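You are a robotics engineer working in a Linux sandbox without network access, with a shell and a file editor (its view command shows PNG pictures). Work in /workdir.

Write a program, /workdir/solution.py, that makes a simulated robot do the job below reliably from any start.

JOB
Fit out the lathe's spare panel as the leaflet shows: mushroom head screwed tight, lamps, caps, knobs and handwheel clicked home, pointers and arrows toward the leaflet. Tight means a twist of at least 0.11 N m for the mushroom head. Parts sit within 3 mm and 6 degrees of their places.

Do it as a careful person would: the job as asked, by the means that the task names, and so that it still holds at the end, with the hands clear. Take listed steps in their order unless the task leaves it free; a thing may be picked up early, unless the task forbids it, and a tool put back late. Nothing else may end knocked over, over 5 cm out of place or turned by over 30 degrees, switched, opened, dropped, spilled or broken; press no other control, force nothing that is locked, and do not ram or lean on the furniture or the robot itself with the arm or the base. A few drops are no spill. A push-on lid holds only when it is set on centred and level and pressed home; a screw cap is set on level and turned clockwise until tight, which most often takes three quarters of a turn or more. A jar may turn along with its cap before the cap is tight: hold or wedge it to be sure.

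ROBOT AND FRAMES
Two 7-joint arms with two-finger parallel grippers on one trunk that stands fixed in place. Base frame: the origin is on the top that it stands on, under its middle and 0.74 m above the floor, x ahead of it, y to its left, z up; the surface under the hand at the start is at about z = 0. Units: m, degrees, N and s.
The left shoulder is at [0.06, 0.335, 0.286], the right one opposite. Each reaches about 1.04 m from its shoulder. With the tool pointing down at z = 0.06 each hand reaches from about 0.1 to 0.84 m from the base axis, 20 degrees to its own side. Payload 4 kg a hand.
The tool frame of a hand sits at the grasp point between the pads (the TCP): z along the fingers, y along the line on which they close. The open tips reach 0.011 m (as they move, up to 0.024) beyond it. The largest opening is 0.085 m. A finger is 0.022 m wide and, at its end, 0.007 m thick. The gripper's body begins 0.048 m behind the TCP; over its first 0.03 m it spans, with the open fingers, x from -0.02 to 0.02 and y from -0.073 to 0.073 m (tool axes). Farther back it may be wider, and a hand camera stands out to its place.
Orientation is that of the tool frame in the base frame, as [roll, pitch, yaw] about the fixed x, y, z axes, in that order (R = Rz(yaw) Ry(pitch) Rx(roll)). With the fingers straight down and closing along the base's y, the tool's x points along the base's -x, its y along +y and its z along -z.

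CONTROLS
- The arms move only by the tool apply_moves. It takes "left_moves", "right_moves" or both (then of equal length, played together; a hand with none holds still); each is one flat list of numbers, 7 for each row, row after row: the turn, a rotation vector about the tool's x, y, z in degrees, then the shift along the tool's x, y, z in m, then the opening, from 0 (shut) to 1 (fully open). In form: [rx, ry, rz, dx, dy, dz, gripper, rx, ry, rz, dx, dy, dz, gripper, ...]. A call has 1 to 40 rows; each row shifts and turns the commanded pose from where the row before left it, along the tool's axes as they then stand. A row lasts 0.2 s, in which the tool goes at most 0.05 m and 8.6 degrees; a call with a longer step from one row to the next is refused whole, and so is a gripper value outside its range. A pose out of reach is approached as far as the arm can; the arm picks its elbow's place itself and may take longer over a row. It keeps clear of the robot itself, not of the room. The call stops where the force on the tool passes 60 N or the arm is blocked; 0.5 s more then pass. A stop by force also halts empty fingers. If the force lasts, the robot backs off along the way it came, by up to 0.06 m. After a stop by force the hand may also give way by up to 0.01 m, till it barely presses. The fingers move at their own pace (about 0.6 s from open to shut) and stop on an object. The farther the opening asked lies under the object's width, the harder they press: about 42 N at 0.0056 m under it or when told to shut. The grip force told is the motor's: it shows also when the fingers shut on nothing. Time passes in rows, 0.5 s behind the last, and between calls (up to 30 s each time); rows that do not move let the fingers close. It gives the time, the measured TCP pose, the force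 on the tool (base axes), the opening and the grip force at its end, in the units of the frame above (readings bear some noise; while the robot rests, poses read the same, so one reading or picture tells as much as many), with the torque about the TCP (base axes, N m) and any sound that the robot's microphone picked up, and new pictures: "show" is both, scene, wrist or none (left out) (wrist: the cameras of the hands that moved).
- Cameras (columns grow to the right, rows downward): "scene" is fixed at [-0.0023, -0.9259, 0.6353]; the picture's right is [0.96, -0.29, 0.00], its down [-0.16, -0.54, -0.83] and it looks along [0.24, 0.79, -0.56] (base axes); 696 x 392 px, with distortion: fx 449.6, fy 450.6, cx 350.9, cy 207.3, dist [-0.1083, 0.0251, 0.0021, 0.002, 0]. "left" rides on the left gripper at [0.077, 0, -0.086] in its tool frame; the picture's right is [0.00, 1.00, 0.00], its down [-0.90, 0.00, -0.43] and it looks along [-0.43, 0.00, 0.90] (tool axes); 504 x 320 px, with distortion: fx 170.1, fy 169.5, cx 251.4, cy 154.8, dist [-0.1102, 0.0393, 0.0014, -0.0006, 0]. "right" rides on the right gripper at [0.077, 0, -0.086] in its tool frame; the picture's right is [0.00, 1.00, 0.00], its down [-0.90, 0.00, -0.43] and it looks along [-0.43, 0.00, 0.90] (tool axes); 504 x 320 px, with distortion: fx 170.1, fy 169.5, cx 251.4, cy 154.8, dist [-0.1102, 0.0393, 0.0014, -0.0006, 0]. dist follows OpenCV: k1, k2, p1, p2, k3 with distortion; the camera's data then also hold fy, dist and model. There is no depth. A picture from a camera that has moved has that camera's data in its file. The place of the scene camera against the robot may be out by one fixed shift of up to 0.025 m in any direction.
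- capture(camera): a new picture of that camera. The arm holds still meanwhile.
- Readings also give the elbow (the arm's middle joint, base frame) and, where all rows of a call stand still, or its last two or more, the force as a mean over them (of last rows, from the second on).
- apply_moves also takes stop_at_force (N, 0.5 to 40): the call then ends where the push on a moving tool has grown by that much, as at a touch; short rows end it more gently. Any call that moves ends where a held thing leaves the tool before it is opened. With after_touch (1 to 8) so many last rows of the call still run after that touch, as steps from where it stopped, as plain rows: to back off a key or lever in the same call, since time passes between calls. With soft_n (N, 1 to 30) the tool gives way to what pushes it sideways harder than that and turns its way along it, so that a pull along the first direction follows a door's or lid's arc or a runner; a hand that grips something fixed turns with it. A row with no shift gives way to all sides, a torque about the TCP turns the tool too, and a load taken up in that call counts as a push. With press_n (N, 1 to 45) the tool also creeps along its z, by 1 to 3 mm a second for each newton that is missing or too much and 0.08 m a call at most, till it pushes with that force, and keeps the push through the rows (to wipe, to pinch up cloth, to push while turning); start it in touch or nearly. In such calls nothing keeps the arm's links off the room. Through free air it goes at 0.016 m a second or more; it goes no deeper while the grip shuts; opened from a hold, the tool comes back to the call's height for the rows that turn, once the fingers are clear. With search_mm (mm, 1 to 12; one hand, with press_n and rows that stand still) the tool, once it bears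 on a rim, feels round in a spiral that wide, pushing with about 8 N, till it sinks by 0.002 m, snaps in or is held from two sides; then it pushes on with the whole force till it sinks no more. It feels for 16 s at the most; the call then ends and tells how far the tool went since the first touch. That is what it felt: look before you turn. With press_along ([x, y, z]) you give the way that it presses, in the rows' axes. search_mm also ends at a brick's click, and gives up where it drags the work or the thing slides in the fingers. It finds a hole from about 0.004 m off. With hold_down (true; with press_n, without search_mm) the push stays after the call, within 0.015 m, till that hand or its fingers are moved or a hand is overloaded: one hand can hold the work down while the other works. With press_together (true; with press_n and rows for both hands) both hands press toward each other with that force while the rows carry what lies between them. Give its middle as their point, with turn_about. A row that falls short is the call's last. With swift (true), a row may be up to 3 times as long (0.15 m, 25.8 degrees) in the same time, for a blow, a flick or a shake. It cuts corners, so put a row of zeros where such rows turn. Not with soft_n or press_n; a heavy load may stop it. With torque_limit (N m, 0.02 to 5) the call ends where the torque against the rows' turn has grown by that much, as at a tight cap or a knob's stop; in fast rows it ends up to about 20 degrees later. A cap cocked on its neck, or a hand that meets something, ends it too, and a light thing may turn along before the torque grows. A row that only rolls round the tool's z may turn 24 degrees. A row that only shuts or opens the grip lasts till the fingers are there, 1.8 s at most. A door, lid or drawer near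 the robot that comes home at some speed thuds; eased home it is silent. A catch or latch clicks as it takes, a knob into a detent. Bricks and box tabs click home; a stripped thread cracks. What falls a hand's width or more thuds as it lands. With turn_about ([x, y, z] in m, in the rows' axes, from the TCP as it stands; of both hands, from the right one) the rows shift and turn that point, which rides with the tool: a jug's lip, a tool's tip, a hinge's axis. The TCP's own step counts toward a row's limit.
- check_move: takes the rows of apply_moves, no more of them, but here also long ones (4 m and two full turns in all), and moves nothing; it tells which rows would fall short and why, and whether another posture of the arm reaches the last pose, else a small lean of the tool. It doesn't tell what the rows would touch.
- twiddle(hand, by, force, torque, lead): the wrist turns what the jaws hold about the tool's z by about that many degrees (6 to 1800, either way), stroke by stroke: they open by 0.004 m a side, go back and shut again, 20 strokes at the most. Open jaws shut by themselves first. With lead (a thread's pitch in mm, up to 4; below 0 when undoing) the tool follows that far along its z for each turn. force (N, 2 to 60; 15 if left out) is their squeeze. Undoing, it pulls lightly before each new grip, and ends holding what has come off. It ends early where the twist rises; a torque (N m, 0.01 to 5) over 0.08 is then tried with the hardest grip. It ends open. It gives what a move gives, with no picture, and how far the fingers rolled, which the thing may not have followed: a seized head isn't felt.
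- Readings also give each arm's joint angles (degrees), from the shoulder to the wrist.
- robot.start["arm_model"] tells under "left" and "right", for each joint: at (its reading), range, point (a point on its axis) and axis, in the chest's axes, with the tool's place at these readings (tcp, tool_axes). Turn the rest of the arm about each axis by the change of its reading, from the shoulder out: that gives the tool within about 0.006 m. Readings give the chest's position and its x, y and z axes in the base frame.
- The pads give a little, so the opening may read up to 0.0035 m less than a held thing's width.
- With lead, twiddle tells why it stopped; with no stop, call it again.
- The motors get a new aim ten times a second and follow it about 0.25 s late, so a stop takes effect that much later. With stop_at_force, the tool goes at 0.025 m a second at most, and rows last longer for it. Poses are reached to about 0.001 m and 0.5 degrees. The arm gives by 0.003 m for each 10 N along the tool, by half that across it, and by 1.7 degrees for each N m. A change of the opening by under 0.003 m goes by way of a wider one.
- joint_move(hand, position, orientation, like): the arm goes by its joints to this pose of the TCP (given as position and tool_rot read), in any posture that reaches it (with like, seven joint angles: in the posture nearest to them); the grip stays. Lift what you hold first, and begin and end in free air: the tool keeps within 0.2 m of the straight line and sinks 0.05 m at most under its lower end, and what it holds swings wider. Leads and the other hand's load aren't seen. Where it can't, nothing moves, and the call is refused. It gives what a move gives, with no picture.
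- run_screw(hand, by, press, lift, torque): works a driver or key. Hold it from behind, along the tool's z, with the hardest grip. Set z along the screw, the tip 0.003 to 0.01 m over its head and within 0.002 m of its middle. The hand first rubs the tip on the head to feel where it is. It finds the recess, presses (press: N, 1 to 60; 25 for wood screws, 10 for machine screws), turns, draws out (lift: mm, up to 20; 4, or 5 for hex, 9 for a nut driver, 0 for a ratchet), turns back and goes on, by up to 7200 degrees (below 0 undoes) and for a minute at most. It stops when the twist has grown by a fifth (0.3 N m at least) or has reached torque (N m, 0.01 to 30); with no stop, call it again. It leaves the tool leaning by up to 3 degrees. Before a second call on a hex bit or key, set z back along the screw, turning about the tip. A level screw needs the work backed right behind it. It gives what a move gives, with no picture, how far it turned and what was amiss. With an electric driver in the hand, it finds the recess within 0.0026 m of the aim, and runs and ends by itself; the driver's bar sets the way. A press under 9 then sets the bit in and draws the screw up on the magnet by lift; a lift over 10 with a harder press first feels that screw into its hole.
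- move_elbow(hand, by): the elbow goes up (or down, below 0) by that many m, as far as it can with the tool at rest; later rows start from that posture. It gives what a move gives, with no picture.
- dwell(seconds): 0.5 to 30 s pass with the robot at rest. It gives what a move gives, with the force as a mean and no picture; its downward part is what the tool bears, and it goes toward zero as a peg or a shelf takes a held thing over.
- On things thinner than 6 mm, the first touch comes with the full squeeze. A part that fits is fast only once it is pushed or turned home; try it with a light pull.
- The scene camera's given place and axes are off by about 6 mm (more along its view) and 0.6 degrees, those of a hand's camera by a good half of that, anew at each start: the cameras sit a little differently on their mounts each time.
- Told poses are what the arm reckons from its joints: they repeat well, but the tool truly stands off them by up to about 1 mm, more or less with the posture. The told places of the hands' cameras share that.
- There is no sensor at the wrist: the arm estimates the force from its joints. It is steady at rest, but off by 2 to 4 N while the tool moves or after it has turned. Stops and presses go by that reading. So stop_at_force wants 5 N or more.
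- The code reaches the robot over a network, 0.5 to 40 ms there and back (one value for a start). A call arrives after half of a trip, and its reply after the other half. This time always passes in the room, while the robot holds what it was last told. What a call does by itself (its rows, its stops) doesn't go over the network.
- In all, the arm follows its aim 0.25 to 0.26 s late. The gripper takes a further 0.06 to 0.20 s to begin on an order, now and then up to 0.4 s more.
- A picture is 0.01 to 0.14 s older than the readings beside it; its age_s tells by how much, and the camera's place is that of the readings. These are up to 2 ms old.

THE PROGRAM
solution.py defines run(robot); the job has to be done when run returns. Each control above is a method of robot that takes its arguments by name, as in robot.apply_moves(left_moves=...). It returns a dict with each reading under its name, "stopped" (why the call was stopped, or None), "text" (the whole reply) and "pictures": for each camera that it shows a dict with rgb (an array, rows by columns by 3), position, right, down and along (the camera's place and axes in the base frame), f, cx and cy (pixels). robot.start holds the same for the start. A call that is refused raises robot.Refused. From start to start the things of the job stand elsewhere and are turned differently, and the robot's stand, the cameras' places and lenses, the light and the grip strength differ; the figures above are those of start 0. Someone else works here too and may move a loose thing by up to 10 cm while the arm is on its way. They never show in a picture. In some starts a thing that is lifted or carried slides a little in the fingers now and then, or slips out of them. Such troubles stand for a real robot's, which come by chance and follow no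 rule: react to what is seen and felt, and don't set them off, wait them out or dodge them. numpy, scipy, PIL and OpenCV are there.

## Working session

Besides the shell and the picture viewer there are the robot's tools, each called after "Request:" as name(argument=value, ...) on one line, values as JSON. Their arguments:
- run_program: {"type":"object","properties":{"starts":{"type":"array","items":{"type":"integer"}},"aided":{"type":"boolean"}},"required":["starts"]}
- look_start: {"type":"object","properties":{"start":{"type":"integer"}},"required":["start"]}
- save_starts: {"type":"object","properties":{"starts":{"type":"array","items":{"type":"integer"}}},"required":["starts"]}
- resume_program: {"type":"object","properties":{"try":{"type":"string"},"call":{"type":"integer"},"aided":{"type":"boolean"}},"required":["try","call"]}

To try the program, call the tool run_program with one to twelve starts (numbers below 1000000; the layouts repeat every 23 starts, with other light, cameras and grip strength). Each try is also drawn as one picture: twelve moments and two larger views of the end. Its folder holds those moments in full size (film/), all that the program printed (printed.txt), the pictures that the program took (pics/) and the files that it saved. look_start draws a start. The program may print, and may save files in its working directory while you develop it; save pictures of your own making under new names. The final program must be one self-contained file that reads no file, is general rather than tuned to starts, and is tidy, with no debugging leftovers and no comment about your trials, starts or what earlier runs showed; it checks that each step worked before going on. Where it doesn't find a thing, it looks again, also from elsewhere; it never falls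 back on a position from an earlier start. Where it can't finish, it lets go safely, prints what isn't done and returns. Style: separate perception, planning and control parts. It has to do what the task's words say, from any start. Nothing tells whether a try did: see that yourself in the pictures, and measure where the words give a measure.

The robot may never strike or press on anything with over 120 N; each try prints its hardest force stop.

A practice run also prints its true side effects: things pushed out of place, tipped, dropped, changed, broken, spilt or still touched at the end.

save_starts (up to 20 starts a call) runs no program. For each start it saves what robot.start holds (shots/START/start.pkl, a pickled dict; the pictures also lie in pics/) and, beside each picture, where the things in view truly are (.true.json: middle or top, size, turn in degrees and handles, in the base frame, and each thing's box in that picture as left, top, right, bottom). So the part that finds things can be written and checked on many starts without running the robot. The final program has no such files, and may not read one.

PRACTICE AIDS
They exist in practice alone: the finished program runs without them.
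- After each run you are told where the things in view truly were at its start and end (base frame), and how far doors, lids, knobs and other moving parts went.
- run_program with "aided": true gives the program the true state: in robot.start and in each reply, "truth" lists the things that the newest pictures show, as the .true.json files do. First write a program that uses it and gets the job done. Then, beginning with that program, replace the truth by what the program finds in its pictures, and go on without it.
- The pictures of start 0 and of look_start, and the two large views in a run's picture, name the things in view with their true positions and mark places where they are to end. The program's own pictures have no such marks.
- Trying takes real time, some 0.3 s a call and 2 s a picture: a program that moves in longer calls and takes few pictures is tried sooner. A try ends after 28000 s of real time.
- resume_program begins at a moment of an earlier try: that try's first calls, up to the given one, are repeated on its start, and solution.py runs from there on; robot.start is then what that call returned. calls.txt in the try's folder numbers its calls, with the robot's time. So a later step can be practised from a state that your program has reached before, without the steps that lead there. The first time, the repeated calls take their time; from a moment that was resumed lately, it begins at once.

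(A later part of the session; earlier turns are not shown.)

```bash
cd /workdir && cat src/p3_*.py src/p3x*.py src/p3y*.py src/p3z*.py
```

```text
def hues(rgb):
    """How far red, green, blue and yellow stand out in each pixel, whatever the brightness."""
    red, green, blue = np.moveaxis(np.log(rgb + 0.08), -1, 0)
    return {"red": red - np.maximum(green, blue), "green": green - np.maximum(red, blue),
            "blue": blue - np.maximum(red, green), "yellow": np.minimum(red, green) - blue}


def panel_guesses(view):
    """Poses at which the panel's outline has dark inside it and its prints lie on spots of matching colour."""
    step = 3 * MM
    points = grid(np.arange(-0.2, 1.1, step), np.arange(-0.9, 0.9, step), PANEL_TOP)
    pixels = view.project(points)
    clear = (sample(view.open_sky, pixels) > 0) & (view.depth(points) > 0.05)
    white = np.percentile(view.rgb[view.open_sky > 0], 80, axis=0)
    spots = {}
    for name, hue in hues(cv2.blur(sample(view.rgb, pixels), (2, 2)) / white).items():
        small = cv2.morphologyEx(np.float32(np.maximum(hue, 0)), cv2.MORPH_TOPHAT, np.ones((17, 17), np.uint8))
        spots[name] = cv2.GaussianBlur(ramp(small, 0.05, 0.3) * clear, (0, 0), 4)
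    prints = [("green", START), ("red", HOLD), ("blue", JOG), ("yellow", RESET), ("yellow", BADGE)]
    turns = np.array([turn("z", angle) @ shift(-HOLD[0] * MM, -HOLD[1] * MM) for angle in range(0, 360, 2)])
    brightness = np.log(sample(view.rgb, pixels).mean(2) + 10)
    corners = rectangle(*PANEL_SIZE[:2])
    border = np.vstack([along(a, b, 40)[0] for a, b in zip(corners, np.roll(corners, 1, axis=0))])

    def read(chart, poses, places):
        local = np.c_[at_height(np.multiply(places, MM), 0), np.ones(len(places))]
        return sample(chart, (np.einsum("aij,pj->api", poses, local)[..., 1::-1] - points[0, 0, 1::-1]) / step)

    guesses = []
    for row, column in peaks_of(spots["red"], 9, 0.02)[:300]:
        poses = frame(points[row, column]) @ turns
        darker = np.clip(read(brightness, poses, 1.15 * border) - read(brightness, poses, 0.9 * border), -0.3, 0.3)
        score = 20 * darker.mean(1) + sum(np.log(np.minimum(read(spots[name], poses, [place])[:, 0], 0.5) + 0.02)
                                          for name, place in prints)
        guesses.append((score.max(), poses[np.argmax(score)]))
    return [pose for _, pose in sorted(guesses, key=lambda guess: -guess[0])[:6]]


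def peaks_of(scores, size, floor):
    """The cells of the local maxima above `floor`, the highest first."""
    cells = np.argwhere((scores == maximum_filter(scores, size)) & (scores > floor))
    return cells[np.argsort(-scores[tuple(cells.T)])]


def find_panel(views):
    """The panel's pose to within a centimetre or so, or None."""
    def fit(view, guess):
        pose, share, length = fit_pose([view], PANEL_FROM_AFAR, lambda values: slide(guess, values),
                                       [0.01, 0.01, 0.004, 0.1], (7, 5, 3, 2, 1.5))
        return (share - 0.45) * length, raised(pose, PANEL_TOP - pose[2, 3]), guess

    best, most = None, 60.0
    for view in views:
        rough = sorted((fit(view, guess) for guess in panel_guesses(view)), key=lambda result: -result[0])
        for (_, _, guess), (x, y) in itertools.product(rough[:2], [(0, 0), *circle(0.02, sides=6)]):
            score, pose, _ = fit(view, guess @ shift(x, y))
            if score > most:
                best, most = pose, score
    return best


def find_leaflet(views, panel):
    """The leaflet's pose, from its dark pictures on the white sheet somewhere behind the panel."""
    def ring_of(outline, scale):
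        corners = outline.mean(0) + scale * (outline - outline.mean(0))
        return np.vstack([corners, (corners + np.roll(corners, 1, axis=0)) / 2])

    dark, light = (carry(LEAFLET_FACE, at_height(np.vstack([ring_of(p, scale) for p in LEAFLET_PICTURES]), 0) * MM)
                   for scale in (0.8, 1.25))
    places = carry(panel, grid(np.arange(-0.25, 0.25, 0.008), np.arange(0.14, 0.45, 0.008), -PANEL_TOP)).reshape(-1, 3)
    guesses = []
    for angle in range(-40, 41, 4):
        rotation = turn("z", heading(panel) + angle)[:3, :3]
        total, count = 0.0, 12.0
        for view in views:
            brightness = np.log(view.rgb.mean(2) + 10)
            inner, outer = (view.project(places[:, None] + points @ rotation.T) for points in (dark, light))
            seen = sample(view.open_sky, inner) * sample(view.open_sky, outer)
            contrast = np.clip(sample(brightness, outer) - sample(brightness, inner), -0.5, 0.5)
            total, count = total + (seen * contrast).sum(1), count + seen.sum(1)
        guesses.append(((total / count).max(), frame(places[np.argmax(total / count)], rotation)))
    best, most = None, 80.0
    for _, guess in sorted(guesses, key=lambda guess: -guess[0])[:4]:
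        face, share, length = fit_pose(views, LEAFLET, lambda values: slide(guess, values) @ LEAFLET_FACE,
                                       [0.02, 0.02, 1e-6, 0.1], (5, 4, 3, 2))
        if share > 0.3 and share * length > most:
            best, most = face @ inverse(LEAFLET_FACE), share * length
    return best



LIKELY, SURE = 1.25, 1.55


def blur(image, sigma):
    return cv2.GaussianBlur(np.float32(image), (0, 0), sigma)


def grow(mask, pixels):
    kernel = cv2.getStructuringElement(cv2.MORPH_ELLIPSE, (2 * pixels + 1,) * 2)
    return cv2.dilate(np.uint8(mask), kernel) > 0


class Chart(View):
    """A view redrawn as if its camera looked straight down, with the colours of what lies on the bench."""

    FOCAL, HALF = 190.0, 260
    TONES = {"red": (0.1, 0.4), "green": (0.1, 0.2), "blue": (0.17, 0.32), "yellow": (0.1, 0.4)}

    def __init__(self, view, bench, screens, level=0.0):
        span = np.arange(-self.HALF, self.HALF + 1) / self.FOCAL
        rays = np.stack(np.broadcast_arrays(span[None, :], -span[:, None], -1.0), -1)
        source = view.project(view.eye + rays)
        picture = {"rgb": sample(view.rgb, source, cv2.INTER_CUBIC).clip(0, 255), "f": self.FOCAL,
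                   "cx": self.HALF + 0.5, "cy": self.HALF + 0.5}
        super().__init__(picture, frame(view.eye) @ DOWN, 0.0, Mount(np.eye(4)))
        self.in_sight = ((sample(view.open_sky, source) > 0) & (view.depth(view.eye + rays) > 0.3)
                         & (np.hypot(rays[..., 0], rays[..., 1]) < span[-3]))
        self.level, self.screens = level, [solid for solid in screens if solid.high[2] > level + MM]
        self.clear = (self.in_sight & self.silhouette([bench.area(level).corners])
                      & ~grow(self.silhouette([solid.corners for solid in self.screens]), 3))
        self.colours = self.tell_colours() if np.count_nonzero(self.clear) > 500 else {}
        self.layers = {name: np.float32(np.dstack([colour * self.clear, self.clear])) for name, colour in self.colours.items()}

    def sees(self, points):
        seen = sample(np.uint8(self.in_sight), self.project(points), cv2.INTER_NEAREST) > 0
        return seen & ~screened(points, self.eye, self.screens, 1.5 * MM)

    def silhouette(self, hulls):
        """The pixels that some convex bodies, given by their corners, take up."""
        mask = np.zeros(self.rgb.shape[:2], np.uint8)
        ceiling = self.eye[2] - 0.03
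        for corners in hulls:
            below, above = corners[corners[:, 2] <= ceiling], corners[corners[:, 2] > ceiling][:, None]
            cut = below + (above - below) * ((ceiling - below[:, 2:]) / (above[..., 2:] - below[:, 2:]))
            if len(below):
                pixels = self.project(np.vstack([below, cut.reshape(-1, 3)]))
                cv2.fillConvexPoly(mask, cv2.convexHull(np.int32(np.round(pixels * 16))), 1, shift=4)
        return mask > 0

    def outline_of(self, parts):
        return self.silhouette([carry(part.pose, solid) for part in parts for solid in part.kind.shape.solids])

    def point(self, pixel, height):
        """The point at a height that shows at a pixel."""
        return carry(self.pose, np.r_[(pixel - self.centre) / self.focal, 1] * (self.eye[2] - height))

    def detail(self, image, scale, size):
        """An image less its local median; differences up to 127 / `scale` are told."""
        levels = np.uint8(np.clip(128.5 + scale * image * self.clear, 0, 255))
        return image - (cv2.medianBlur(levels, size) - np.float32(128)) / scale

    def tell_colours(self):
        """For each colour of part, how much each pixel looks like it; the surface serves as the white card."""
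        relative = blur(self.rgb, 0.8) / np.median(self.rgb[self.clear], axis=0)
        logs, tones = np.log(relative + 0.03), hues(relative)
        colours = {name: ramp(tones[name], *span) for name, span in self.TONES.items()}
        plain = ramp(np.max(list(tones.values()), axis=0), 0.35, 0.2)
        cold, light = blur(logs[..., 2] - logs[..., 0], 0.8), logs.mean(2)
        colours["grey"], colours["white"] = (self.greys_on_panel if self.level else self.greys_on_bench)(plain, cold, light)
        return {name: np.float32(colour) for name, colour in colours.items()}

    def greys_on_bench(self, plain, cold, light):
        """Grey and white parts are colder in hue than the bench, which their shadows are not."""
        bare = self.clear & (np.abs(cold) < 0.04) & (plain > 0.5)
        cold, light = (image - blur(image * bare, 12) / (blur(bare, 12) + 0.01) for image in (cold, light))
        spot = self.detail(light, 100, 25)
        grey = plain * np.max([ramp(cold, 0.035, 0.095), ramp(light, -0.7, -1.2), ramp(light, 0.25, 0.4)], axis=0)
        pale = ramp(cold, 0.008, 0.045) + ramp(spot, 0.04, 0.2) + 0.5 * ramp(spot, -0.06, -0.2)
        larger_parts = grow(~grow((cold < 0.13) & (plain > 0.5) & (light > -1), 4), 8)
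        return grey, np.minimum(pale, 1) * ~larger_parts

    def greys_on_panel(self, plain, cold, light):
        """The panel is bluish and glossy, so the parts are told from its shade close by."""
        cold, light = self.detail(cold, 300, 101), self.detail(light, 60, 101)
        return np.maximum(ramp(cold, -0.03, -0.09), ramp(np.abs(light), 0.25, 0.5)) * np.sqrt(plain), ramp(light, 0.15, 0.45)

    def seeds(self, kind, taken):
        """Pixels outside `taken` at which a patch of the kind's colour and size stands out."""
        radius = self.FOCAL * min(kind.radius, 0.03) / (self.eye[2] - self.level - kind.height / 2)
        free = np.float32(self.clear & ~taken)
        layers = cv2.pyrDown(np.dstack([self.colours[kind.colour] * free, free]))
        inner, outer = (blur(layers, k * radius / 2) for k in (0.55, 1.5))
        contrast = inner[..., 0] / (inner[..., 1] + 0.1) - outer[..., 0] / (outer[..., 1] + 0.1)
        return 2 * peaks_of(contrast * (inner[..., 1] > 0.35), int(radius / 2) + 3, 0.1)[:8, ::-1]

    def shifted(self, kind, pose, pixels):
        centre = kind.centre(pose)
        return frame(self.point(self.project(centre) + pixels, centre[2]) - centre) @ pose

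    def patch(self, kind, pose, offsets=np.zeros((1, 2))):
        """For each offset: how much more of the kind's colour lies inside its outline than around it, and the share in sight."""
        hulls = [self.project(carry(pose, solid)) for solid in kind.shape.solids]
        low, high = np.vstack(hulls).min(0) - 6, np.vstack(hulls).max(0) + 6
        spots = grid(*np.linspace(low, high, 22).T)[..., :2].reshape(-1, 2)
        outside = np.min([(spots @ sides[:, :2].T + sides[:, 2]).max(1) for sides in (ConvexHull(h).equations for h in hulls)], axis=0)
        inner, outer = (sample(self.layers[kind.colour], spots[chosen] + offsets[:, None]).sum(1)
                        for chosen in (outside < 0, (outside > 2) & (outside < 6)))
        return inner[:, 0] / (inner[:, 1] + 1) - outer[:, 0] / (outer[:, 1] + 1), inner[:, 1] / (np.sum(outside < 0) + 1)

    def settle(self, kind, pose):
        """The pose shifted onto the nearest patch of the kind's colour, with a score for the match."""
        steps = np.linspace(-1, 1, 9) * (3 + 0.5 * self.FOCAL * kind.radius / self.eye[2])
        offsets = grid(steps, steps)[..., :2].reshape(-1, 2)
        contrast, seen = self.patch(kind, pose, offsets)
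        scores = contrast * (0.8 * ramp(seen, 0, 0.6) + 0.2 * seen)
        return scores.max(), self.shifted(kind, pose, offsets[np.argmax(scores)])

    def scan(self, kind, pose):
        """The pose shifted to where its edges meet most contrast, with that contrast."""
        edges = Edges(self, kind.shape, pose)
        offsets = grid(np.arange(-4.0, 5), np.arange(-4.0, 5))[..., :2].reshape(-1, 1, 2)
        across, down = (sample(slope, edges.pixels + offsets) for slope in self.slopes)
        inward = -(across * edges.normals[:, :1] + down * edges.normals[:, 1:])
        scores = credit(edge_strength(inward, edges.tints)) @ edges.lengths / (edges.lengths.sum() + 10)
        scores += self.patch(kind, pose, offsets[:, 0])[0] / 2
        pose = self.shifted(kind, pose, offsets[np.argmax(scores), 0])
        return scores.max() + 0.4 * self.print_score(kind, pose), pose

    def print_score(self, kind, pose):
        """How well the print that faces the camera matches; middling where there is none to be seen."""
        for face in kind.shape.prints:
            points = carry(pose, face.points)
            seen = self.sees(points)
            if face.faces(pose, self.eye) and seen.mean() > 0.6:
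                shades = np.log(sample(self.rgb, self.project(points[seen])) + 10) @ face.tint
                (spread, shared), (_, own) = np.cov(shades, face.pattern[seen])
                return shared / np.sqrt((spread + 0.03 ** 2) * own)
        return 0.35

    def guesses(self, kind, seed, rest):
        """The poses in which a part of the kind, turned to rest on one of its sides, may lie at a seed."""
        settled = []
        for yaw in range(0, 360 if kind.directed or 1 < lean(rest) < 179 else 1, 12):
            pose = kind.rested(turn("z", yaw) @ rest, self.level)
            centre = kind.centre(pose)
            settled.append(self.settle(kind, frame(self.point(seed, centre[2]) - centre) @ pose))
        least = max(max(score for score, _ in settled) - 0.12, 0.2 if kind is LAMP else 0.45)
        scores, poses = zip(*(self.scan(kind, pose) if score > least else (0.0, None) for score, pose in settled))
        return [poses[index] for (index,) in peaks_of(np.array(scores), 3, 0.85 * max(scores))[:3]]

    def lacks(self, part):
        """Whether the chart shows that a part no longer lies where it was seen."""
        (contrast,), (seen,) = self.patch(part.kind, part.pose)
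        near = np.linalg.norm(part.centre - self.eye) < (0.25 if part.kind is LAMP else 0.35)
        return part.level == self.level and near and seen > 0.6 and contrast < (0.15 if part.kind is LAMP else 0.4)


def rate(charts, kind, guess):
    """The part whose pose fits the edges near a guess, with a certainty from its colour, edges and print."""
    middle = frame(kind.centre(guess))
    tipped = 1 < lean(guess) < 179

    def place(values):
        swung = middle @ nudge(np.r_[values[:2], 0, 0, 0, values[2]]) @ inverse(middle) @ guess @ turn("z", values[3])
        return kind.rested(swung, charts[0].level)

    spreads = [2 * MM, 2 * MM, 0.15 if kind.directed or tipped else 1e-6, 10 if tipped and kind.directed and not kind.square else 1e-6]
    pose, share, _ = fit_pose(charts, kind.shape, place, spreads, (2 + 60 * kind.radius, 2, 1.5))
    contrasts, seen = np.hstack([chart.patch(kind, pose) for chart in charts])
    marks = [chart.print_score(kind, pose) for chart in charts]
    contrast, mark = np.average([contrasts, marks], axis=1, weights=seen + 0.01)
    evidence = max(contrast + share + 0.7 * mark, 1.9 * min(contrast, 0.8) + 0.1 * share if kind is LAMP and not tipped else 0)
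    far = min(np.linalg.norm(kind.centre(pose) - chart.eye) for chart in charts)
    doubt = 0.3 * (1 - seen.max()) + 0.4 * ramp(far, 0.28, 0.36) + 0.12 * (lean(guess) > 1)
    return Part(kind, pose, evidence * ramp(seen.max(), 0.0, 0.75) - doubt, far)


def charts_of(views, levels, bench, screens):
    charts = [Chart(view, bench, screens, level) for view in views for level in levels]
    return [chart for chart in charts if chart.colours]


def find_parts(view, bench, screens, sought=None):
    """The parts that a view shows anew or from nearer than before, and the known parts that it shows to be gone.

    A part of the kind that is sought may also have fallen over, or onto the panel.
    """
    chosen, gone = [], []
    for chart in charts_of([view], (0.0, PANEL_TOP) if sought else (0.0,), bench, screens):
        gone += filter(chart.lacks, bench.loose)
        settled = [part for part in bench.loose if part not in gone
                   and part.seen_from < np.linalg.norm(part.centre - view.eye) + 0.02 and part.certainty > SURE]
        found = []
        for kinds, fallen in (([sought] if chart.level else KINDS, False), ([sought] if sought else [], True)):
            taken = grow(chart.outline_of(settled + [part for part in found if part.certainty > SURE + 0.2]), 3)
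            found += [rate([chart], kind, guess) for kind in kinds for seed in chart.seeds(kind, taken)
                      for rest in (kind.tumbles if fallen else [np.eye(4)]) for guess in chart.guesses(kind, seed, rest)]
        taken = chart.outline_of(settled)
        for part in sorted(found, key=lambda part: (part.kind is LAMP) - part.certainty):
            outline = chart.outline_of([part])
            if part.certainty > LIKELY and grow(taken, 2)[outline].mean() < 0.4:
                chosen.append(part)
                taken |= outline
    return chosen, gone


def identify(views, suspect, bench, screens):
    """The part, in whatever pose, that best explains what the views show in a suspect's place; None if none does."""
    charts = charts_of(views, [suspect.level], bench, screens)
    options = [(kind, np.eye(4)) for kind in KINDS if kind.colour == suspect.kind.colour]
    options += [(suspect.kind, rest) for rest in suspect.kind.tumbles]
    found = [rate(charts, kind, guess) for chart in charts for kind, rest in options
             for guess in chart.guesses(kind, chart.project(suspect.centre), rest)]
    return max((part for part in found if part.certainty > LIKELY), key=lambda part: part.certainty, default=None)


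def matched_to_flutes(view, kind, fitted, expected):
    """A part's fitted pose, turned to match the grooves in its foot if it has any.

    The grooves repeat, so the match is sought halfway between the fitted turn and the expected one.
    """
    if not kind.flutes:
        return fitted
    pose = fitted @ turn("z", heading(inverse(fitted) @ expected) / 2)
    x, y, _ = carry(inverse(pose), view.eye)
    sweep = np.radians(np.arange(-52, 53))
    angles, window = np.arctan2(y, x) + sweep, np.hanning(len(sweep))
    radii = kind.radius + np.arange(-1.5, 2.1, 0.5) * MM
    rim = np.multiply.outer(radii, at_height(np.c_[np.cos(angles), np.sin(angles)], 0))
    shades = np.log(sample(view.rgb, view.project(carry(pose, rim))).mean(2) + 10).mean(0)
    shades -= np.polyval(np.polyfit(sweep, shades, 4), sweep)
    wave = np.average(shades * np.exp(1j * kind.flutes * angles), weights=window)
    plain = abs(wave) ** 2 > 0.1 * np.average(shades ** 2, weights=window)
    return pose @ turn("z", np.degrees(np.angle(wave)) / kind.flutes) if plain else pose


def fit_held(view, kind, held, squared, lifted):
    """A part's pose in the tool frame, starting from `held`, and the share of its edges met.

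    Once lifted, the part may have slid down or swung.
    """
    pivot = frame(kind.centre(held))
    downward = unit(-view.tool[2, :3] * [1, 0, 1])

    def place(values):
        moved = pivot @ nudge(np.r_[np.r_[values[:2], 0] + values[2] * downward, 0, values[3], 0]) @ inverse(pivot)
        return view.tool @ moved @ held @ frame(rotation=spin(UP * values[4]))

    spreads = [0.15 * MM, 0.1 * MM, 0.5 * MM, 0.004] if lifted else [0.3 * MM, 0.1 * MM, 1e-6, 1e-6]
    pose, share, _ = fit_pose([view], kind.shape, place, spreads + [0.04 if kind.directed and not squared else 1e-6],
                              (6, 4, 3, 2, 1.5) if lifted else (3, 2, 1.5))
    return inverse(view.tool) @ matched_to_flutes(view, kind, pose, view.tool @ held), share


def seat_is_empty(view, seat, panel):
    """Whether a view plainly shows that a seat's part is not in its place."""
    _, share, length = fit_pose([view], seat.kind.shape, lambda values: slide(seat.pose(panel), values),
                                [0.7 * MM, 0.7 * MM, 0.5 * MM, 0.03 if seat.kind.directed else 1e-6], (3, 2, 1.5))
    return length > 40 and share < 0.28


def fit_panel(view, panel, hidden):
    """The panel's pose in a view, starting from a pose that is nearly right."""
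    pose, share, length = fit_pose([view], PANEL, lambda values: slide(panel, values), [MM, MM, 0.05 * MM, 0.0005],
                                   (3, 2, 1.5), hidden)
    return pose if share > 0.45 and share * length > 60 else panel


@dataclass(eq=False)
class Part:
    kind: Kind
    pose: np.ndarray
    certainty: float = 1.0
    seen_from: float = 1.0   # the distance of the camera that gave the pose

    @property
    def centre(self):
        return self.kind.centre(self.pose)

    @property
    def level(self):
        """The height of what it lies on: the bench or the panel."""
        return PANEL_TOP if self.centre[2] > PANEL_TOP else 0.0

    @property
    def solid(self):
        if self.kind.square:
            return block(self.pose, self.kind.shape.corners.min(0), self.kind.shape.corners.max(0))
        return drum(self.pose, self.kind.radius, self.kind.height)

    def resembles(self, other):
        return self.kind is other.kind and distance(self.pose, other.pose) < 5 * MM and angle_between(self.pose, other.pose) < 12

    def clashes(self, other):
        return min(self.solid.gaps(other.centre), other.solid.gaps(self.centre)) < 3 * MM


class Bench:
    """What is known of the things on the bench."""

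    TOP = block(np.eye(4), (-2, -2, -1), (2, 2, 0))
    TRUNK = [drum(np.eye(4), 0.05, 0.085), block(np.eye(4), (-0.1, -0.03, 0.08), (0.068, 0.03, 0.108)),
             capsule((-0.01, 0, 0.1), (-0.21, 0, 0.9), 0.03)]

    def __init__(self):
        self.panel = self.leaflet = None
        self.loose, self.fitted = [], {}

    @property
    def panel_box(self):
        return block(self.panel, np.multiply(PANEL_SIZE, (-0.5, -0.5, -1)) * MM, np.multiply(PANEL_SIZE, (0.5, 0.5, 0)) * MM)

    def area(self, level):
        """Where parts may lie: the panel's top, or the stretch of bench round the panel."""
        x, y = np.multiply(PANEL_SIZE[:2], MM / 2) - 2 * MM if level else (0.58, 0.35)
        return block(raised(self.panel, level - PANEL_TOP), (-x, -y, 0), (x, y, 0))

    def furniture(self):
        """The large things: the robot's trunk, the panel with its lugs, the wall behind it and the leaflet."""
        solids = list(self.TRUNK)
        if self.panel is not None:
            solids += [self.panel_box, block(self.panel, (-0.172, -0.012, -PANEL_TOP), (0.172, 0.012, 0.005 - PANEL_TOP)),
                       block(self.panel, (-2, 0.445, -PANEL_TOP), (2, 1, 2))]
        if self.leaflet is not None:
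            width, height = np.multiply(LEAFLET_SHEET, MM)
            solids += [block(self.leaflet @ LEAFLET_FACE, (-width / 2, 0, -0.004), (width / 2, height, 0), pad=0.006),
                       block(self.leaflet, (-width / 2, -0.02, 0), (width / 2, 0.1, 0.12), pad=0.006)]
        elif self.panel is not None:
            solids += [block(self.panel @ shift(y=0.11, z=-PANEL_TOP) @ turn("x", 60), (-0.3, 0, -0.2), (0.3, 0.31, 0))]
        return solids

    def posts(self, apart_from=None):
        places = {seat.place: seat for seat in reversed(SEATS) if seat.place != apart_from}
        return [drum(seat.pose(self.panel, 0), 0.006 if seat.kind.square else 0.01, seat.entry * MM)
                for seat in places.values()] if self.panel is not None else []

    def fixtures(self):
        return [part.solid for part in self.fitted.values()] + self.posts()

    def things(self, part=None, seat=None):
        """The small things, less the given part and less the post of the given seat."""
        parts = [other for other in self.loose + list(self.fitted.values()) if other is not part]
        return [other.solid for other in parts] + self.posts(seat and seat.place)

    def spots(self):
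        """Points all over the bench and the panel where parts may lie."""
        points = carry(self.panel, grid(np.arange(-0.56, 0.57, 0.02), np.arange(-0.32, 0.33, 0.02), 0.008 - PANEL_TOP))
        points[self.panel_box.gaps(points) < 0] += UP * PANEL_TOP
        return points[gaps(points, self.furniture()) > 0.005]

    def hides_panel(self, points, eye):
        return screened(points, eye, [part.solid for part in self.fitted.values()])

    def lying_about(self, kind):
        """The loose parts of a kind, the surest first."""
        return sorted((part for part in self.loose if part.kind is kind), key=lambda part: -part.certainty)

    def update(self, found, gone):
        """Takes in parts that were found, in place of what was thought to lie there, and forgets those that are gone."""
        kept = [part for part in self.loose if part not in gone]
        for new in found:
            kept = [part for part in kept if not new.clashes(part)]
        self.loose = kept + found
```

```bash
cd /workdir && cat src/p4a*.py src/p4b*.py
```

```text
# ======================================================================================
# Planning
# ======================================================================================

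class Arm:
    """The kinematics of one arm, built from the robot's own description of it."""

    def __init__(self, model, chest):
        self.zero, self.limits = np.radians(model["at"]), np.radians(model["range"])
        self.points = carry(chest, model["point"])
        self.axes = unit(np.array(model["axis"]) @ chest[:3, :3].T)
        self.tool = chest @ frame(model["tcp"], Rotation.from_matrix(np.transpose(model["tool_axes"])).as_matrix())
        self.base = self.points[1] * [1, 1, 0]
        self.wrist = carry(inverse(self.tool), self.points[5])
        self.sense = np.sign(self.axes[0, 2])

    def chain(self, joints):
        """The joints' points and axes and the tool's pose."""
        rotation, offset = np.eye(3), np.zeros(3)
        points, axes = np.empty((7, 3)), np.empty((7, 3))
        for index, angle in enumerate(joints - self.zero):
            points[index], axes[index] = rotation @ self.points[index] + offset, rotation @ self.axes[index]
            rotation = rotation @ spin(self.axes[index] * angle)
            offset = points[index] - rotation @ self.points[index]
        return points, axes, frame(offset, rotation) @ self.tool

    def solve(self, goal, joints, free=(1,) * 7):
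        """The nearest joint angles that bring the tool to the goal, or None."""
        for _ in range(15):
            points, axes, tool = self.chain(joints)
            error = np.r_[goal[:3, 3] - tool[:3, 3], 0.3 * rotation_vector(goal[:3, :3] @ tool[:3, :3].T)]
            if np.linalg.norm(error) < 0.5 * MM:
                inside = np.all((joints > self.limits[:, 0] + 0.02) & (joints < self.limits[:, 1] - 0.02))
                return joints if inside else None
            jacobian = np.c_[np.cross(axes, tool[:3, 3] - points), 0.3 * axes].T * free
            step = jacobian.T @ np.linalg.solve(jacobian @ jacobian.T + 1e-4 * np.eye(6), error)
            joints = joints + step / max(1.0, np.abs(step).max() / 0.5)
        return None

    def stance(self, tool):
        """A tool pose as radius, bearing, height, twist against the bearing, and two angles of lean."""
        x, y, z = tool[:3, 3] - self.base
        swing = unit(np.cross(tool[:3, 2], UP)) * np.arccos(np.clip(-tool[2, 2], -1, 1))
        bearing, yaw = np.degrees(np.arctan2(y, x)), heading(spin(-swing) @ tool[:3, :3])
        return np.r_[np.hypot(x, y), bearing, z, wrap(yaw - bearing), carry(turn("z", -bearing), swing)[:2]]

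    def pose(self, radius, bearing, height, twist, *swing):
        """The tool pose of a stance."""
        leaning = frame((radius, 0, height), spin(np.r_[swing or (0, 0), 0]))
        return frame(self.base) @ turn("z", bearing) @ leaning @ turn("z", twist) @ DOWN

    def leaning_out(self, tool, pivot, degrees):
        """The tool swung about one of its points so that the fingers point away from the arm's base."""
        point = carry(tool, pivot)
        swing = spin(unit(np.cross(point - self.base, UP)) * np.radians(degrees))
        return frame(point, swing) @ frame(-point) @ tool

    def at_level(self, stance, height):
        """The stance at another height, drawn in as far as the arm's length then asks for."""
        spans = [carry(self.pose(stance[0], stance[1], z, *stance[3:]), self.wrist) - self.points[1] for z in (stance[2], height)]
        farthest = np.sqrt(max(0.69, np.linalg.norm(spans[0])) ** 2 - spans[1][2] ** 2)
        return np.r_[stance[0] - max(np.linalg.norm(spans[1][:2]) - farthest, 0), stance[1], height, stance[3:]]

    def upright(self, tool):
        """The joint angles for a tool pose with the elbow straight up, or None."""
        _, bearing, _, twist = self.stance(tool)[:4]
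        guess = np.radians([self.sense * bearing, 30, 0, 95, 0, 55, self.sense * twist])
        return self.solve(tool, guess, free=(1, 1, 0, 1, 1, 1, 1))

    def strain(self, tool):
        """A cost that grows toward the ends of the arm's reach and of the wrist's turn."""
        span = np.linalg.norm(carry(tool, self.wrist) - self.points[1])
        _, bearing, _, twist = np.abs(self.stance(tool)[:4])
        if not 0.258 < span < 0.722 or twist > 160 or bearing > 125:
            return np.inf
        return 3 * ramp(span, 0.33, 0.258) ** 2 + 3 * ramp(span, 0.64, 0.722) ** 2 + twist / 200 + 3 * ramp(twist, 110, 160)

    def links(self, joints):
        """Spheres along the upper arm and the forearm."""
        shoulder, elbow, wrist = self.chain(joints)[0][[1, 3, 5]]
        return np.vstack([np.linspace(shoulder, elbow, 8)[3:], np.linspace(elbow, wrist, 7)[1:]]), np.full(11, 0.065)

    def column(self):
        return [drum(frame(self.base), 0.049, 0.25), capsule(self.points[1] - 0.02 * UP, self.points[1], 0.075)]

    def solids(self, joints):
        points, _, tool = self.chain(joints)
        return self.column() + [capsule(points[1], points[3], 0.065), capsule(points[3], points[5], 0.065),
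                                block(tool, (-0.045, -0.06, -0.33), (0.08, 0.06, 0.01), pad=0.02)]


@lru_cache(maxsize=None)
def hand_spheres(opening_mm):
    """Points all over the hand in its tool frame, each with the margin that it keeps."""
    centres, radii = [], []
    for index, solid in enumerate(hand_solids(opening_mm)):
        spacing, margin = (4, 1) if index < 2 else (9, 2.5) if index < 6 else (16, 4)
        points = []
        for corners in solid[ConvexHull(solid).simplices]:
            count = int(np.ptp(corners, axis=0).max() / spacing) + 1
            shares = [(a, b, count - a - b) for a in range(count + 1) for b in range(count + 1 - a)]
            points.append(np.array(shares) / count @ corners)
        points = np.vstack([solid] + points)
        points = points[np.unique(np.round(points / spacing), axis=0, return_index=True)[1]]
        centres.append(points * MM)
        radii.append(np.full(len(points), margin * MM))
    return np.vstack(centres), np.concatenate(radii)


def hand_room(tool, opening, solids, load=None):
    """The clearance of a hand, and of the points of its load, from the solids."""
    centres, radii = hand_spheres(round(opening / MM))
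    if load is not None:
        centres, radii = np.vstack([centres, load]), np.r_[radii, np.zeros(len(load))]
    return clearance(carry(tool, centres), radii, solids)


def straight(start, goal, step, degrees=7.0):
    """The poses after `start` on the straight way to `goal`."""
    vector = rotation_vector(start[:3, :3].T @ goal[:3, :3])
    count = int(np.ceil(max(distance(start, goal) / step, angle_between(start, goal) / degrees, 1)))
    return [frame(start[:3, 3] + share * (goal[:3, 3] - start[:3, 3]), start[:3, :3] @ spin(share * vector))
            for share in np.arange(1, count + 1) / count]


def cheapest(options, least, extra, bound=np.inf):
    """The lowest total of `least` and `extra` under the bound, with its option; `extra` is slow to work out."""
    best = None
    for cost, option in sorted(((least(option), option) for option in options), key=lambda pair: pair[0]):
        if cost >= bound:
            break
        cost += extra(option)
        if cost < bound:
            bound, best = cost, option
    return (np.inf, None) if best is None else (bound, best)


@dataclass(frozen=True, eq=False)
class Grip:
    """A way of holding a part, with the hand leaning about its closing line; lengths are in millimetres."""
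    hold: Hold
    tilt: float
    tips: tuple              # the middle of the finger tips
    play: float              # the gap between each open finger and the part
    effort: float
    rest: float = 0.0        # the lean with which a fallen part is set down
    sense: int = 1           # the sense of that lean about the part's y axis
    basis: np.ndarray = field(default_factory=frame)    # the frame on the part in which tilt and tips are given

    @property
    def width(self):
        return self.hold.width * MM

    @property
    def opening(self):
        return self.width + 2 * self.play * MM

    @cached_property
    def bearing_length(self):
        """How much of the part's height the pads bear on."""
        band = np.outer(np.arange(self.hold.bottom + 0.05, self.hold.top, 0.1), UP)
        across, _, ahead = carry(inverse(frame(self.tips) @ DOWN @ turn("y", self.tilt)), band).T
        return 0.1 * np.count_nonzero((np.abs(across) < PAD_HALF_WIDTH) & (ahead < 0))

    @cached_property
    def cost(self):
        return self.hold.cost + self.effort + (7 - self.play) / 3 + 4 * ramp(self.bearing_length, 5.5, 3)

    def tool(self, direction):
        """The tool's pose in the part's frame."""
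        tips = self.basis @ frame(np.multiply(self.tips, MM))
        return turn("z", direction) @ tips @ DOWN @ turn("y", self.tilt) @ shift(z=-tip_reach(self.width))

    def directions(self, part):
        """The turns about a part's axis in which it can be taken, with the closing line level."""
        if not 10 < lean(part.pose) < 170:
            return self.hold.headings
        direction = np.degrees(np.arctan2(part.pose[2, 1], part.pose[2, 0])) + 180 * (self.sense > 0)
        return [direction] if np.abs(wrap(direction - np.array(self.hold.headings))).min() < 8 else []


def upright_grips(hold):
    for tilt, aside, play in itertools.product((0, 10, -10, 20, -20, 30, -30, 42, -42), (0, 4, -4, 7, -7), (7, 3)):
        tips = (aside, 0, hold.bottom + PAD_HALF_WIDTH * abs(np.sin(np.radians(tilt))))
        yield Grip(hold, tilt, tips, play, abs(tilt) / 6 + (aside / 4) ** 2)


def righting_grips(hold, kind, fallen):
    """Grips to stand a part up from a lean of `fallen` degrees, or to turn it as far as its side."""
    rests = {0: 0.0} | ({90: 6.0} if fallen > 125 else {}) | ({30: 3.0} if kind.squat and fallen > 60 else {})
    for (rest, effort), skew, sense in itertools.product(rests.items(), (0, 8, -8, 16, -16, 30, -30), (1, -1)):
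        tilt, steepest = sense * ((fallen + rest) / 2 + skew), (fallen - rest) / 2 + abs(skew)
        across, _, ahead = (DOWN @ turn("y", tilt))[:3, :3].T
        tips = UP * (hold.bottom + hold.top) / 2 + 8 * ahead
        for angle in (fallen, rest) * 4:
            up = turn("y", sense * angle)[2, :3]
            floor = np.min(kind.shape.corners @ up) / MM
            tips += up * max(floor + 2 + PAD_HALF_WIDTH * abs(across @ up) - tips @ up, 0)
        for play in (7, 3) if steepest < 63 else ():
            yield Grip(hold, tilt, tuple(tips), play, effort + abs(skew) / 8, rest, sense)


def shifting_grips(hold, kind, fallen):
    """Grips to move a fallen part as it lies: across its axis or, if it is on its side, by its ends."""
    resting = kind.rested(turn("y", fallen), 0.0)
    for heading_on_bench in range(0, 360, 90 if abs(fallen - 90) < 5 else 180):
        width, level = (kind.height / MM,) * 2 if heading_on_bench % 180 else (hold.width, hold.bottom + hold.top)
        x, y, z = carry(resting, UP * level / 2 * MM)
        basis = inverse(resting) @ shift(x, y) @ turn("z", heading_on_bench)
        for grip in upright_grips(replace(hold, width=width, bottom=max(2, z / MM - 8), top=z / MM + 2)):
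            yield replace(grip, effort=grip.effort + 10 + heading_on_bench % 180 / 20, rest=fallen, basis=basis)


@lru_cache(maxsize=None)
def grips(kind, fallen=0):
    """The usable grips on a part that leans by `fallen` degrees, the best first."""
    if fallen > 10:
        every = [*righting_grips(kind.holds[-1], kind, fallen), *shifting_grips(kind.holds[-1], kind, fallen)]
    else:
        every = [grip for hold in kind.holds for grip in upright_grips(hold)]
    return sorted((grip for grip in every if grip.bearing_length >= 3), key=lambda grip: grip.cost)


@dataclass
class Plan:
    """One carry of a part, to its seat or, with no seat, to a handier spot on the bench."""
    side: str
    part: Part
    grip: Grip
    grasp: np.ndarray        # the tool's pose in the part's frame
    target: np.ndarray
    seat: Seat = None


HOVER = 0.055
HIGH = 0.34


def opposite(side):
    return HANDS[1 - HANDS.index(side)]


class Planner:
    """Chooses grips, viewpoints and ways through the air that keep clear of everything known."""

    def __init__(self, bench, readings):
        chest = frame(readings["chest position"], np.transpose(readings["chest axes"]))
        self.arms = {side: Arm(readings["arm_model"][side], chest) for side in HANDS}
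        self.bench, self.readings = bench, readings

    def joints(self, side):
        return np.radians(self.readings[f"{side}_joint angles"])

    def parking(self, side):
        """Where an idle hand waits: as far out to its own side as the wall allows."""
        arm = self.arms[side]
        poses = [arm.pose(0.42, np.sign(arm.base[1]) * bearing, HIGH, 0) for bearing in (60, 45, 30, 15, 0, -15)]
        return next((pose for pose in poses if hand_room(pose, MAX_OPENING, self.bench.furniture()) > 0.019), poses[-1])

    def surroundings(self, side, other_parked=False):
        """All that an arm must keep clear of, apart from the small things."""
        other = opposite(side)
        joints = self.joints(other)
        if other_parked and distance(self.arms[other].chain(joints)[2], self.parking(other)) > 0.03:
            joints = self.arms[other].upright(self.parking(other))
        return [Bench.TOP] + self.bench.furniture() + self.arms[side].column() + self.arms[other].solids(joints)

    def screens(self):
        """The fixed things that block a camera's sight."""
        return self.bench.furniture() + self.bench.fixtures() + [solid for arm in self.arms.values() for solid in arm.column()]

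    def admits(self, side, tool, solids, opening=MAX_OPENING, margin=0.01):
        arm = self.arms[side]
        if arm.strain(tool) == np.inf or hand_room(tool, opening, solids) < margin:
            return False
        joints = arm.upright(tool)
        return joints is not None and clearance(*arm.links(joints), solids) > 0.01

    def ways(self, side, start, goal):
        """Ways that go up, across and down: straight, round the arm's base, or drawn in toward it."""
        arm = self.arms[side]
        first, last = arm.stance(start), arm.stance(goal)
        wound = arm.sense * np.degrees(self.joints(side)[6])
        first[3] = wound + wrap(first[3] - wound)
        lower, upper = sorted((first[2], last[2]))
        levels = (0.11, 0.135, 0.16, 0.23, HIGH)
        for height in ([upper] + [level for level in levels if level > upper + 0.005]
                       + [level for level in reversed(levels) if lower < level < upper - 0.005]):
            ends = arm.at_level(first, height), arm.at_level(last, height)
            leave, arrive = (arm.pose(*end) for end in ends)
            for drawn_in in (0.0, None, 0.08, 0.16):
                poses = []
                for share in np.linspace(0, 1, 161):
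                    stance = ends[0] + share * (ends[1] - ends[0])
                    stance[0] -= (drawn_in or 0.0) * min(1, 5 * share, 5 - 5 * share)
                    poses.append(arm.pose(*stance))
                    if drawn_in is None:
                        poses[-1][:3, 3] = leave[:3, 3] + share * (arrive[:3, 3] - leave[:3, 3])
                across = [leave]
                for pose, following in zip(poses[1:], poses[2:]):
                    if distance(across[-1], following) > 0.035 or angle_between(across[-1], following) > 8:
                        across.append(pose)
                yield straight(start, leave, 0.03) + across + [arrive] * 2 + straight(arrive, goal, 0.025)

    def way_out(self, side, pose, solids, clear):
        """A clear straight way from a pose to one nearby where the hand has room to turn and rise."""
        def cost(tool):
            centres = carry(tool, np.outer((-0.1, -0.15, -0.2), UP))
            room = clearance(np.vstack([centres, centres + 0.1 * UP]), np.full(6, 0.11), solids)
            return distance(tool, pose) - 5 * room + self.arms[side].strain(tool) / 50

        options = [shift(*aside, rise) @ pose for far in (0.03, 0.06, 0.1, 0.15) for aside in circle(far, sides=12)
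                   for rise in (0, 0.04)]
        _, end = cheapest([pose] + options, cost, lambda tool: 0 if all(map(clear, straight(pose, tool, 0.015))) else np.inf)
        return [pose] + straight(pose, pose if end is None else end, 0.015)

    def routes(self, side, start, goal, opening, load=None):
        """Those ways on which the arm stays within its limits and touches nothing, the roomiest first."""
        arm, large = self.arms[side], self.surroundings(side)
        solids = large + self.bench.things()
        rooms = [(end, hand_room(end, opening, solids, load)) for end in (start, goal)]
        link_room = clearance(*arm.links(self.joints(side)), large) - MM

        def clear(pose):
            needed = min(margin, *(room - MM + 0.1 * max(distance(pose, end) - 0.06, 0) for end, room in rooms))
            return hand_room(pose, opening, solids, load) >= needed

        def passable(way):
            joints = self.joints(side)
            for pose in way:
                joints = arm.solve(pose, joints)
                if joints is None or not clear(pose) or clearance(*arm.links(joints), large) < min(margin - 0.004, link_room):
                    return False
            return True

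        for margin in (0.012, 0.003):
            yield from filter(passable, self.ways(side, start, goal))
            out, back = (self.way_out(side, end, large, clear) for end in (start, goal))
            yield from filter(passable, (out + way + back[::-1] for way in self.ways(side, out[-1], back[-1])))

    def straightening(self, side, tool, opening):
        """Postures that lead clear of everything to the one with the elbow straight up; none if there is no such way."""
        arm, joints = self.arms[side], self.joints(side)
        goal, solids = arm.upright(tool), self.surroundings(side) + self.bench.things()
        if goal is None:
            return []
        for posture in np.linspace(joints, goal, 24):
            if min(hand_room(arm.chain(posture)[2], opening, solids), clearance(*arm.links(posture), solids)) < 0.015:
                return []
        return list(np.linspace(joints, goal, int(np.abs(goal - joints).max() / np.radians(45)) + 2)[1:])

    def tightness(self, side, tool, grip, solids):
        """A cost for how little room a hand has as it comes down to a pose and works its fingers there."""
        if min(hand_room(tool, opening, solids) for opening in (grip.opening, grip.width)) < 0:
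            return np.inf
        room = min(hand_room(raised(tool, lift), grip.opening, solids) for lift in (0.004, 0.015, 0.035))
        if room < 0 or not all(self.admits(side, raised(tool, lift), solids, grip.opening, 0) for lift in (0, HOVER)):
            return np.inf
        return 5 * ramp(room, 0.005, 0) ** 2

    def carry_plan(self, side, part, target, seat, shunned, bound):
        """The cheapest plan for one hand to bring a part to the target, and its cost."""
        arm, large = self.arms[side], self.surroundings(side, other_parked=True)
        here, there = large + self.bench.things(part), large + self.bench.things(part, seat)
        tried = [tool for name, tool in shunned if name == side]
        best = None

        def direction(grip, angles, ends, limit):
            """The best angle for all ends; at each, the tool's pose is a pose, that turn, and another pose."""
            def least(angle):
                tools = [first @ turn("z", angle) @ second for first, second, _ in ends]
                repeats = sum(distance(tool, old) < 0.015 and angle_between(tool, old) < 35 for tool in tools for old in tried)
                return sum(map(arm.strain, tools)) + 4 * repeats + 0.5 * len(tried)

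            def extra(angle):
                return sum(self.tightness(side, first @ turn("z", angle) @ second, grip, solids) for first, second, solids in ends)

            return cheapest(angles, least, extra, limit)

        for grip in itertools.takewhile(lambda grip: grip.cost < bound, grips(part.kind, round(lean(part.pose)))):
            resting = part.kind.rested(turn("y", grip.sense * grip.rest), 0.0)
            sequel = [other for other in grips(part.kind, grip.rest) if grip.rest > 40 and other.sense == grip.sense][:1]
            start = [(part.pose, grip.tool(0), here)]
            finish = [(target, resting @ each.tool(0), there) for each in [grip] + sequel]
            if seat and part.kind.directed:
                cost, taking = direction(grip, grip.directions(part), start + finish, bound - grip.cost)
                leaving = taking
            else:
                cost, taking = direction(grip, grip.directions(part), start, bound - grip.cost)
                more, leaving = direction(grip, range(0, 360, 10), finish, bound - grip.cost - cost)
                cost += more
            if grip.cost + cost < bound:
                bound = grip.cost + cost
                best = Plan(side, part, grip, grip.tool(taking), target @ turn("z", leaving) @ resting @ turn("z", -taking), seat)
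        return bound, best

    def free_spots(self, side, part):
        """Three poses on open bench, well apart, within easy reach of this arm and, where possible, of the other."""
        points = self.bench.spots()
        x, y, z = carry(inverse(self.bench.panel), points).T
        points = points[(np.abs(x) < 0.42) & (np.abs(y) < 0.2) & (z < 0)]
        score = (6 * ramp(gaps(points, self.screens() + self.bench.things(part)) - part.kind.radius, 0, 0.08)
                 + 3 * ramp(gaps(points + 0.1 * UP, self.screens()), 0.08, 0.2) - np.linalg.norm(points - part.centre, axis=1))
        for name, arm in self.arms.items():
            score += (8 if name == side else 1) * ramp(np.abs(np.linalg.norm(points - arm.base, axis=1) - 0.48), 0.26, 0.14)
        for _ in range(3):
            best = points[np.argmax(score)]
            score -= 20 * (np.linalg.norm(points - best, axis=1) < 0.1)
            yield frame(best * [1, 1, 0])

    def plan(self, part, seat, busy_side, shunned):
        """The best plan to seat a part, else one to set it down where it is easier to take, else None."""
        sides = sorted(HANDS, key=lambda side: side != busy_side)
        options = [(side, seat.pose(self.bench.panel), seat, 0) for side in sides if lean(part.pose) < 10]
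        options += [(side, spot, None, 8 + 2 * rank) for side in sides for rank, spot in enumerate(self.free_spots(side, part))]
        best, bound = None, 45.0
        for side, target, goal_seat, surcharge in options:
            surcharge += side != busy_side
            cost, plan = self.carry_plan(side, part, target, goal_seat, shunned, bound - surcharge)
            if plan:
                best, bound = plan, cost + surcharge
        return best

    def lookout(self, part, view, busy_side, grasp, eyes):
        """A hand and a pose for a clear, close look at a part: near to the grasp, but from another side than the eyes."""
        screens = self.screens() + [other.solid for other in self.bench.loose if not other.clashes(part)]
        solids = {side: self.surroundings(side, other_parked=True) + self.bench.things() for side in HANDS}
        floor, top = part.level, 2 * part.centre[2] - part.level
        ring = at_height(circle(part.kind.radius + 0.006, *part.centre[:2], sides=8), floor + 2 * MM)

        def least(option):
            side, tool = option
            eye = carry(tool, CAMERA_IN_TOOL[:3, 3])
            likeness = sum(ramp(unit((eye - part.centre)[:2]) @ unit((other - part.centre)[:2]), 0, 1) for other in eyes)
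            return (self.arms[side].strain(tool) + 3 * (side != busy_side) + 30 * np.linalg.norm(eye - part.centre)
                    + (180 - lean(tool)) / 10
                    + angle_between(tool, grasp) / 90 + 6 * likeness - 12 * abs(part.pose[:2, 2] @ unit(eye - part.centre)[:2]))

        def extra(option):
            side, tool = option
            moved = view.moved(tool)
            backdrop = ring + (ring - moved.eye) * [1, 1, 0] * (top - floor) / (moved.eye[2] - top)
            hidden = 1 - moved.covers(np.vstack([ring, backdrop]), screens).mean()
            return 12 * hidden if hidden < 0.7 and self.admits(side, tool, solids[side], margin=0.014) else np.inf

        poses = [frame(part.centre * [1, 1, 0]) @ turn("z", bearing) @ shift(away, 0, floor + height) @ turn("z", swing)
                 @ shift(-CAMERA_IN_TOOL[0, 3]) @ DOWN
                 for bearing in range(0, 360, 20) for swing in (0, 70, -70, 130, -130)
                 for away, height in ((0.07, 0.075), (0.085, 0.11), (0.125, 0.075), (0.15, 0.11), (0.16, 0.16))]
        options = [(side, tool) for side, arm in self.arms.items() for pose in poses
                   for tool in (pose, arm.leaning_out(pose, CAMERA_IN_TOOL[:3, 3], 28))]
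        return cheapest(options, least, extra)[1]

    def turning_plan(self, part, seat, busy_side):
        """An upright, centred grip on a seated part, with room to turn the hand either way; else None."""
        grip = grips(part.kind)[0]
        for side in sorted(HANDS, key=lambda side: side != busy_side):
            arm, solids = self.arms[side], self.surroundings(side, other_parked=True) + self.bench.things(part, seat)
            outward = arm.stance(part.pose @ DOWN)[3]
            for angle in np.array([50, 20, 80, -10]) - outward:
                tool = part.pose @ grip.tool(angle)
                room = min(hand_room(tool @ turn("z", roll), grip.width + 0.02, solids) for roll in range(-150, 151, 30))
                if arm.strain(tool) < 2.5 and room > MM and self.admits(side, tool, solids, grip.opening, MM):
                    return Plan(side, part, grip, grip.tool(angle), part.pose, seat)
        return None

    def calibration_poses(self, side):
        """Poses over the panel that differ widely in the turn of the hand."""
        arm, solids = self.arms[side], self.surroundings(side, other_parked=True) + self.bench.things()
        spots = carry(self.bench.panel, grid(np.arange(-0.2, 0.21, 0.02), np.arange(-0.1, 0.05, 0.02))).reshape(-1, 3)
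        costs = (np.linalg.norm(spots - carry(self.bench.panel, (-0.02, -0.02, 0)), axis=1)
                 + ramp(np.abs(np.linalg.norm(spots - arm.base, axis=1) - 0.48), 0.17, 0.5))
        radius, bearing = arm.stance(frame(spots[np.argmin(costs)]) @ DOWN)[:2]
        sense = np.sign(arm.sense * self.joints(side)[6]) or 1
        poses = [arm.pose(radius, bearing, 0.135, sense * twist) for twist in (110, 40, -40, -110)]
        return [pose for pose in poses if self.admits(side, pose, solids)]

    def viewpoints(self):
        """Poses of either hand from which to look over the bench."""
        chosen = []
        for side, arm in self.arms.items():
            solids = self.surroundings(side, other_parked=True)
            for radius, bearing, twist in itertools.product((0.29, 0.42, 0.55, 0.66), range(-100, 101, 20), (-90, 0, 90)):
                pose = arm.pose(radius, bearing, 0.15, twist)
                x, y, _ = carry(inverse(self.bench.panel), pose[:3, 3])
                if abs(x) < 0.55 and -0.3 < y < 0.25 and self.admits(side, pose, solids, margin=0.015):
                    chosen.append((side, pose))
        return chosen
```

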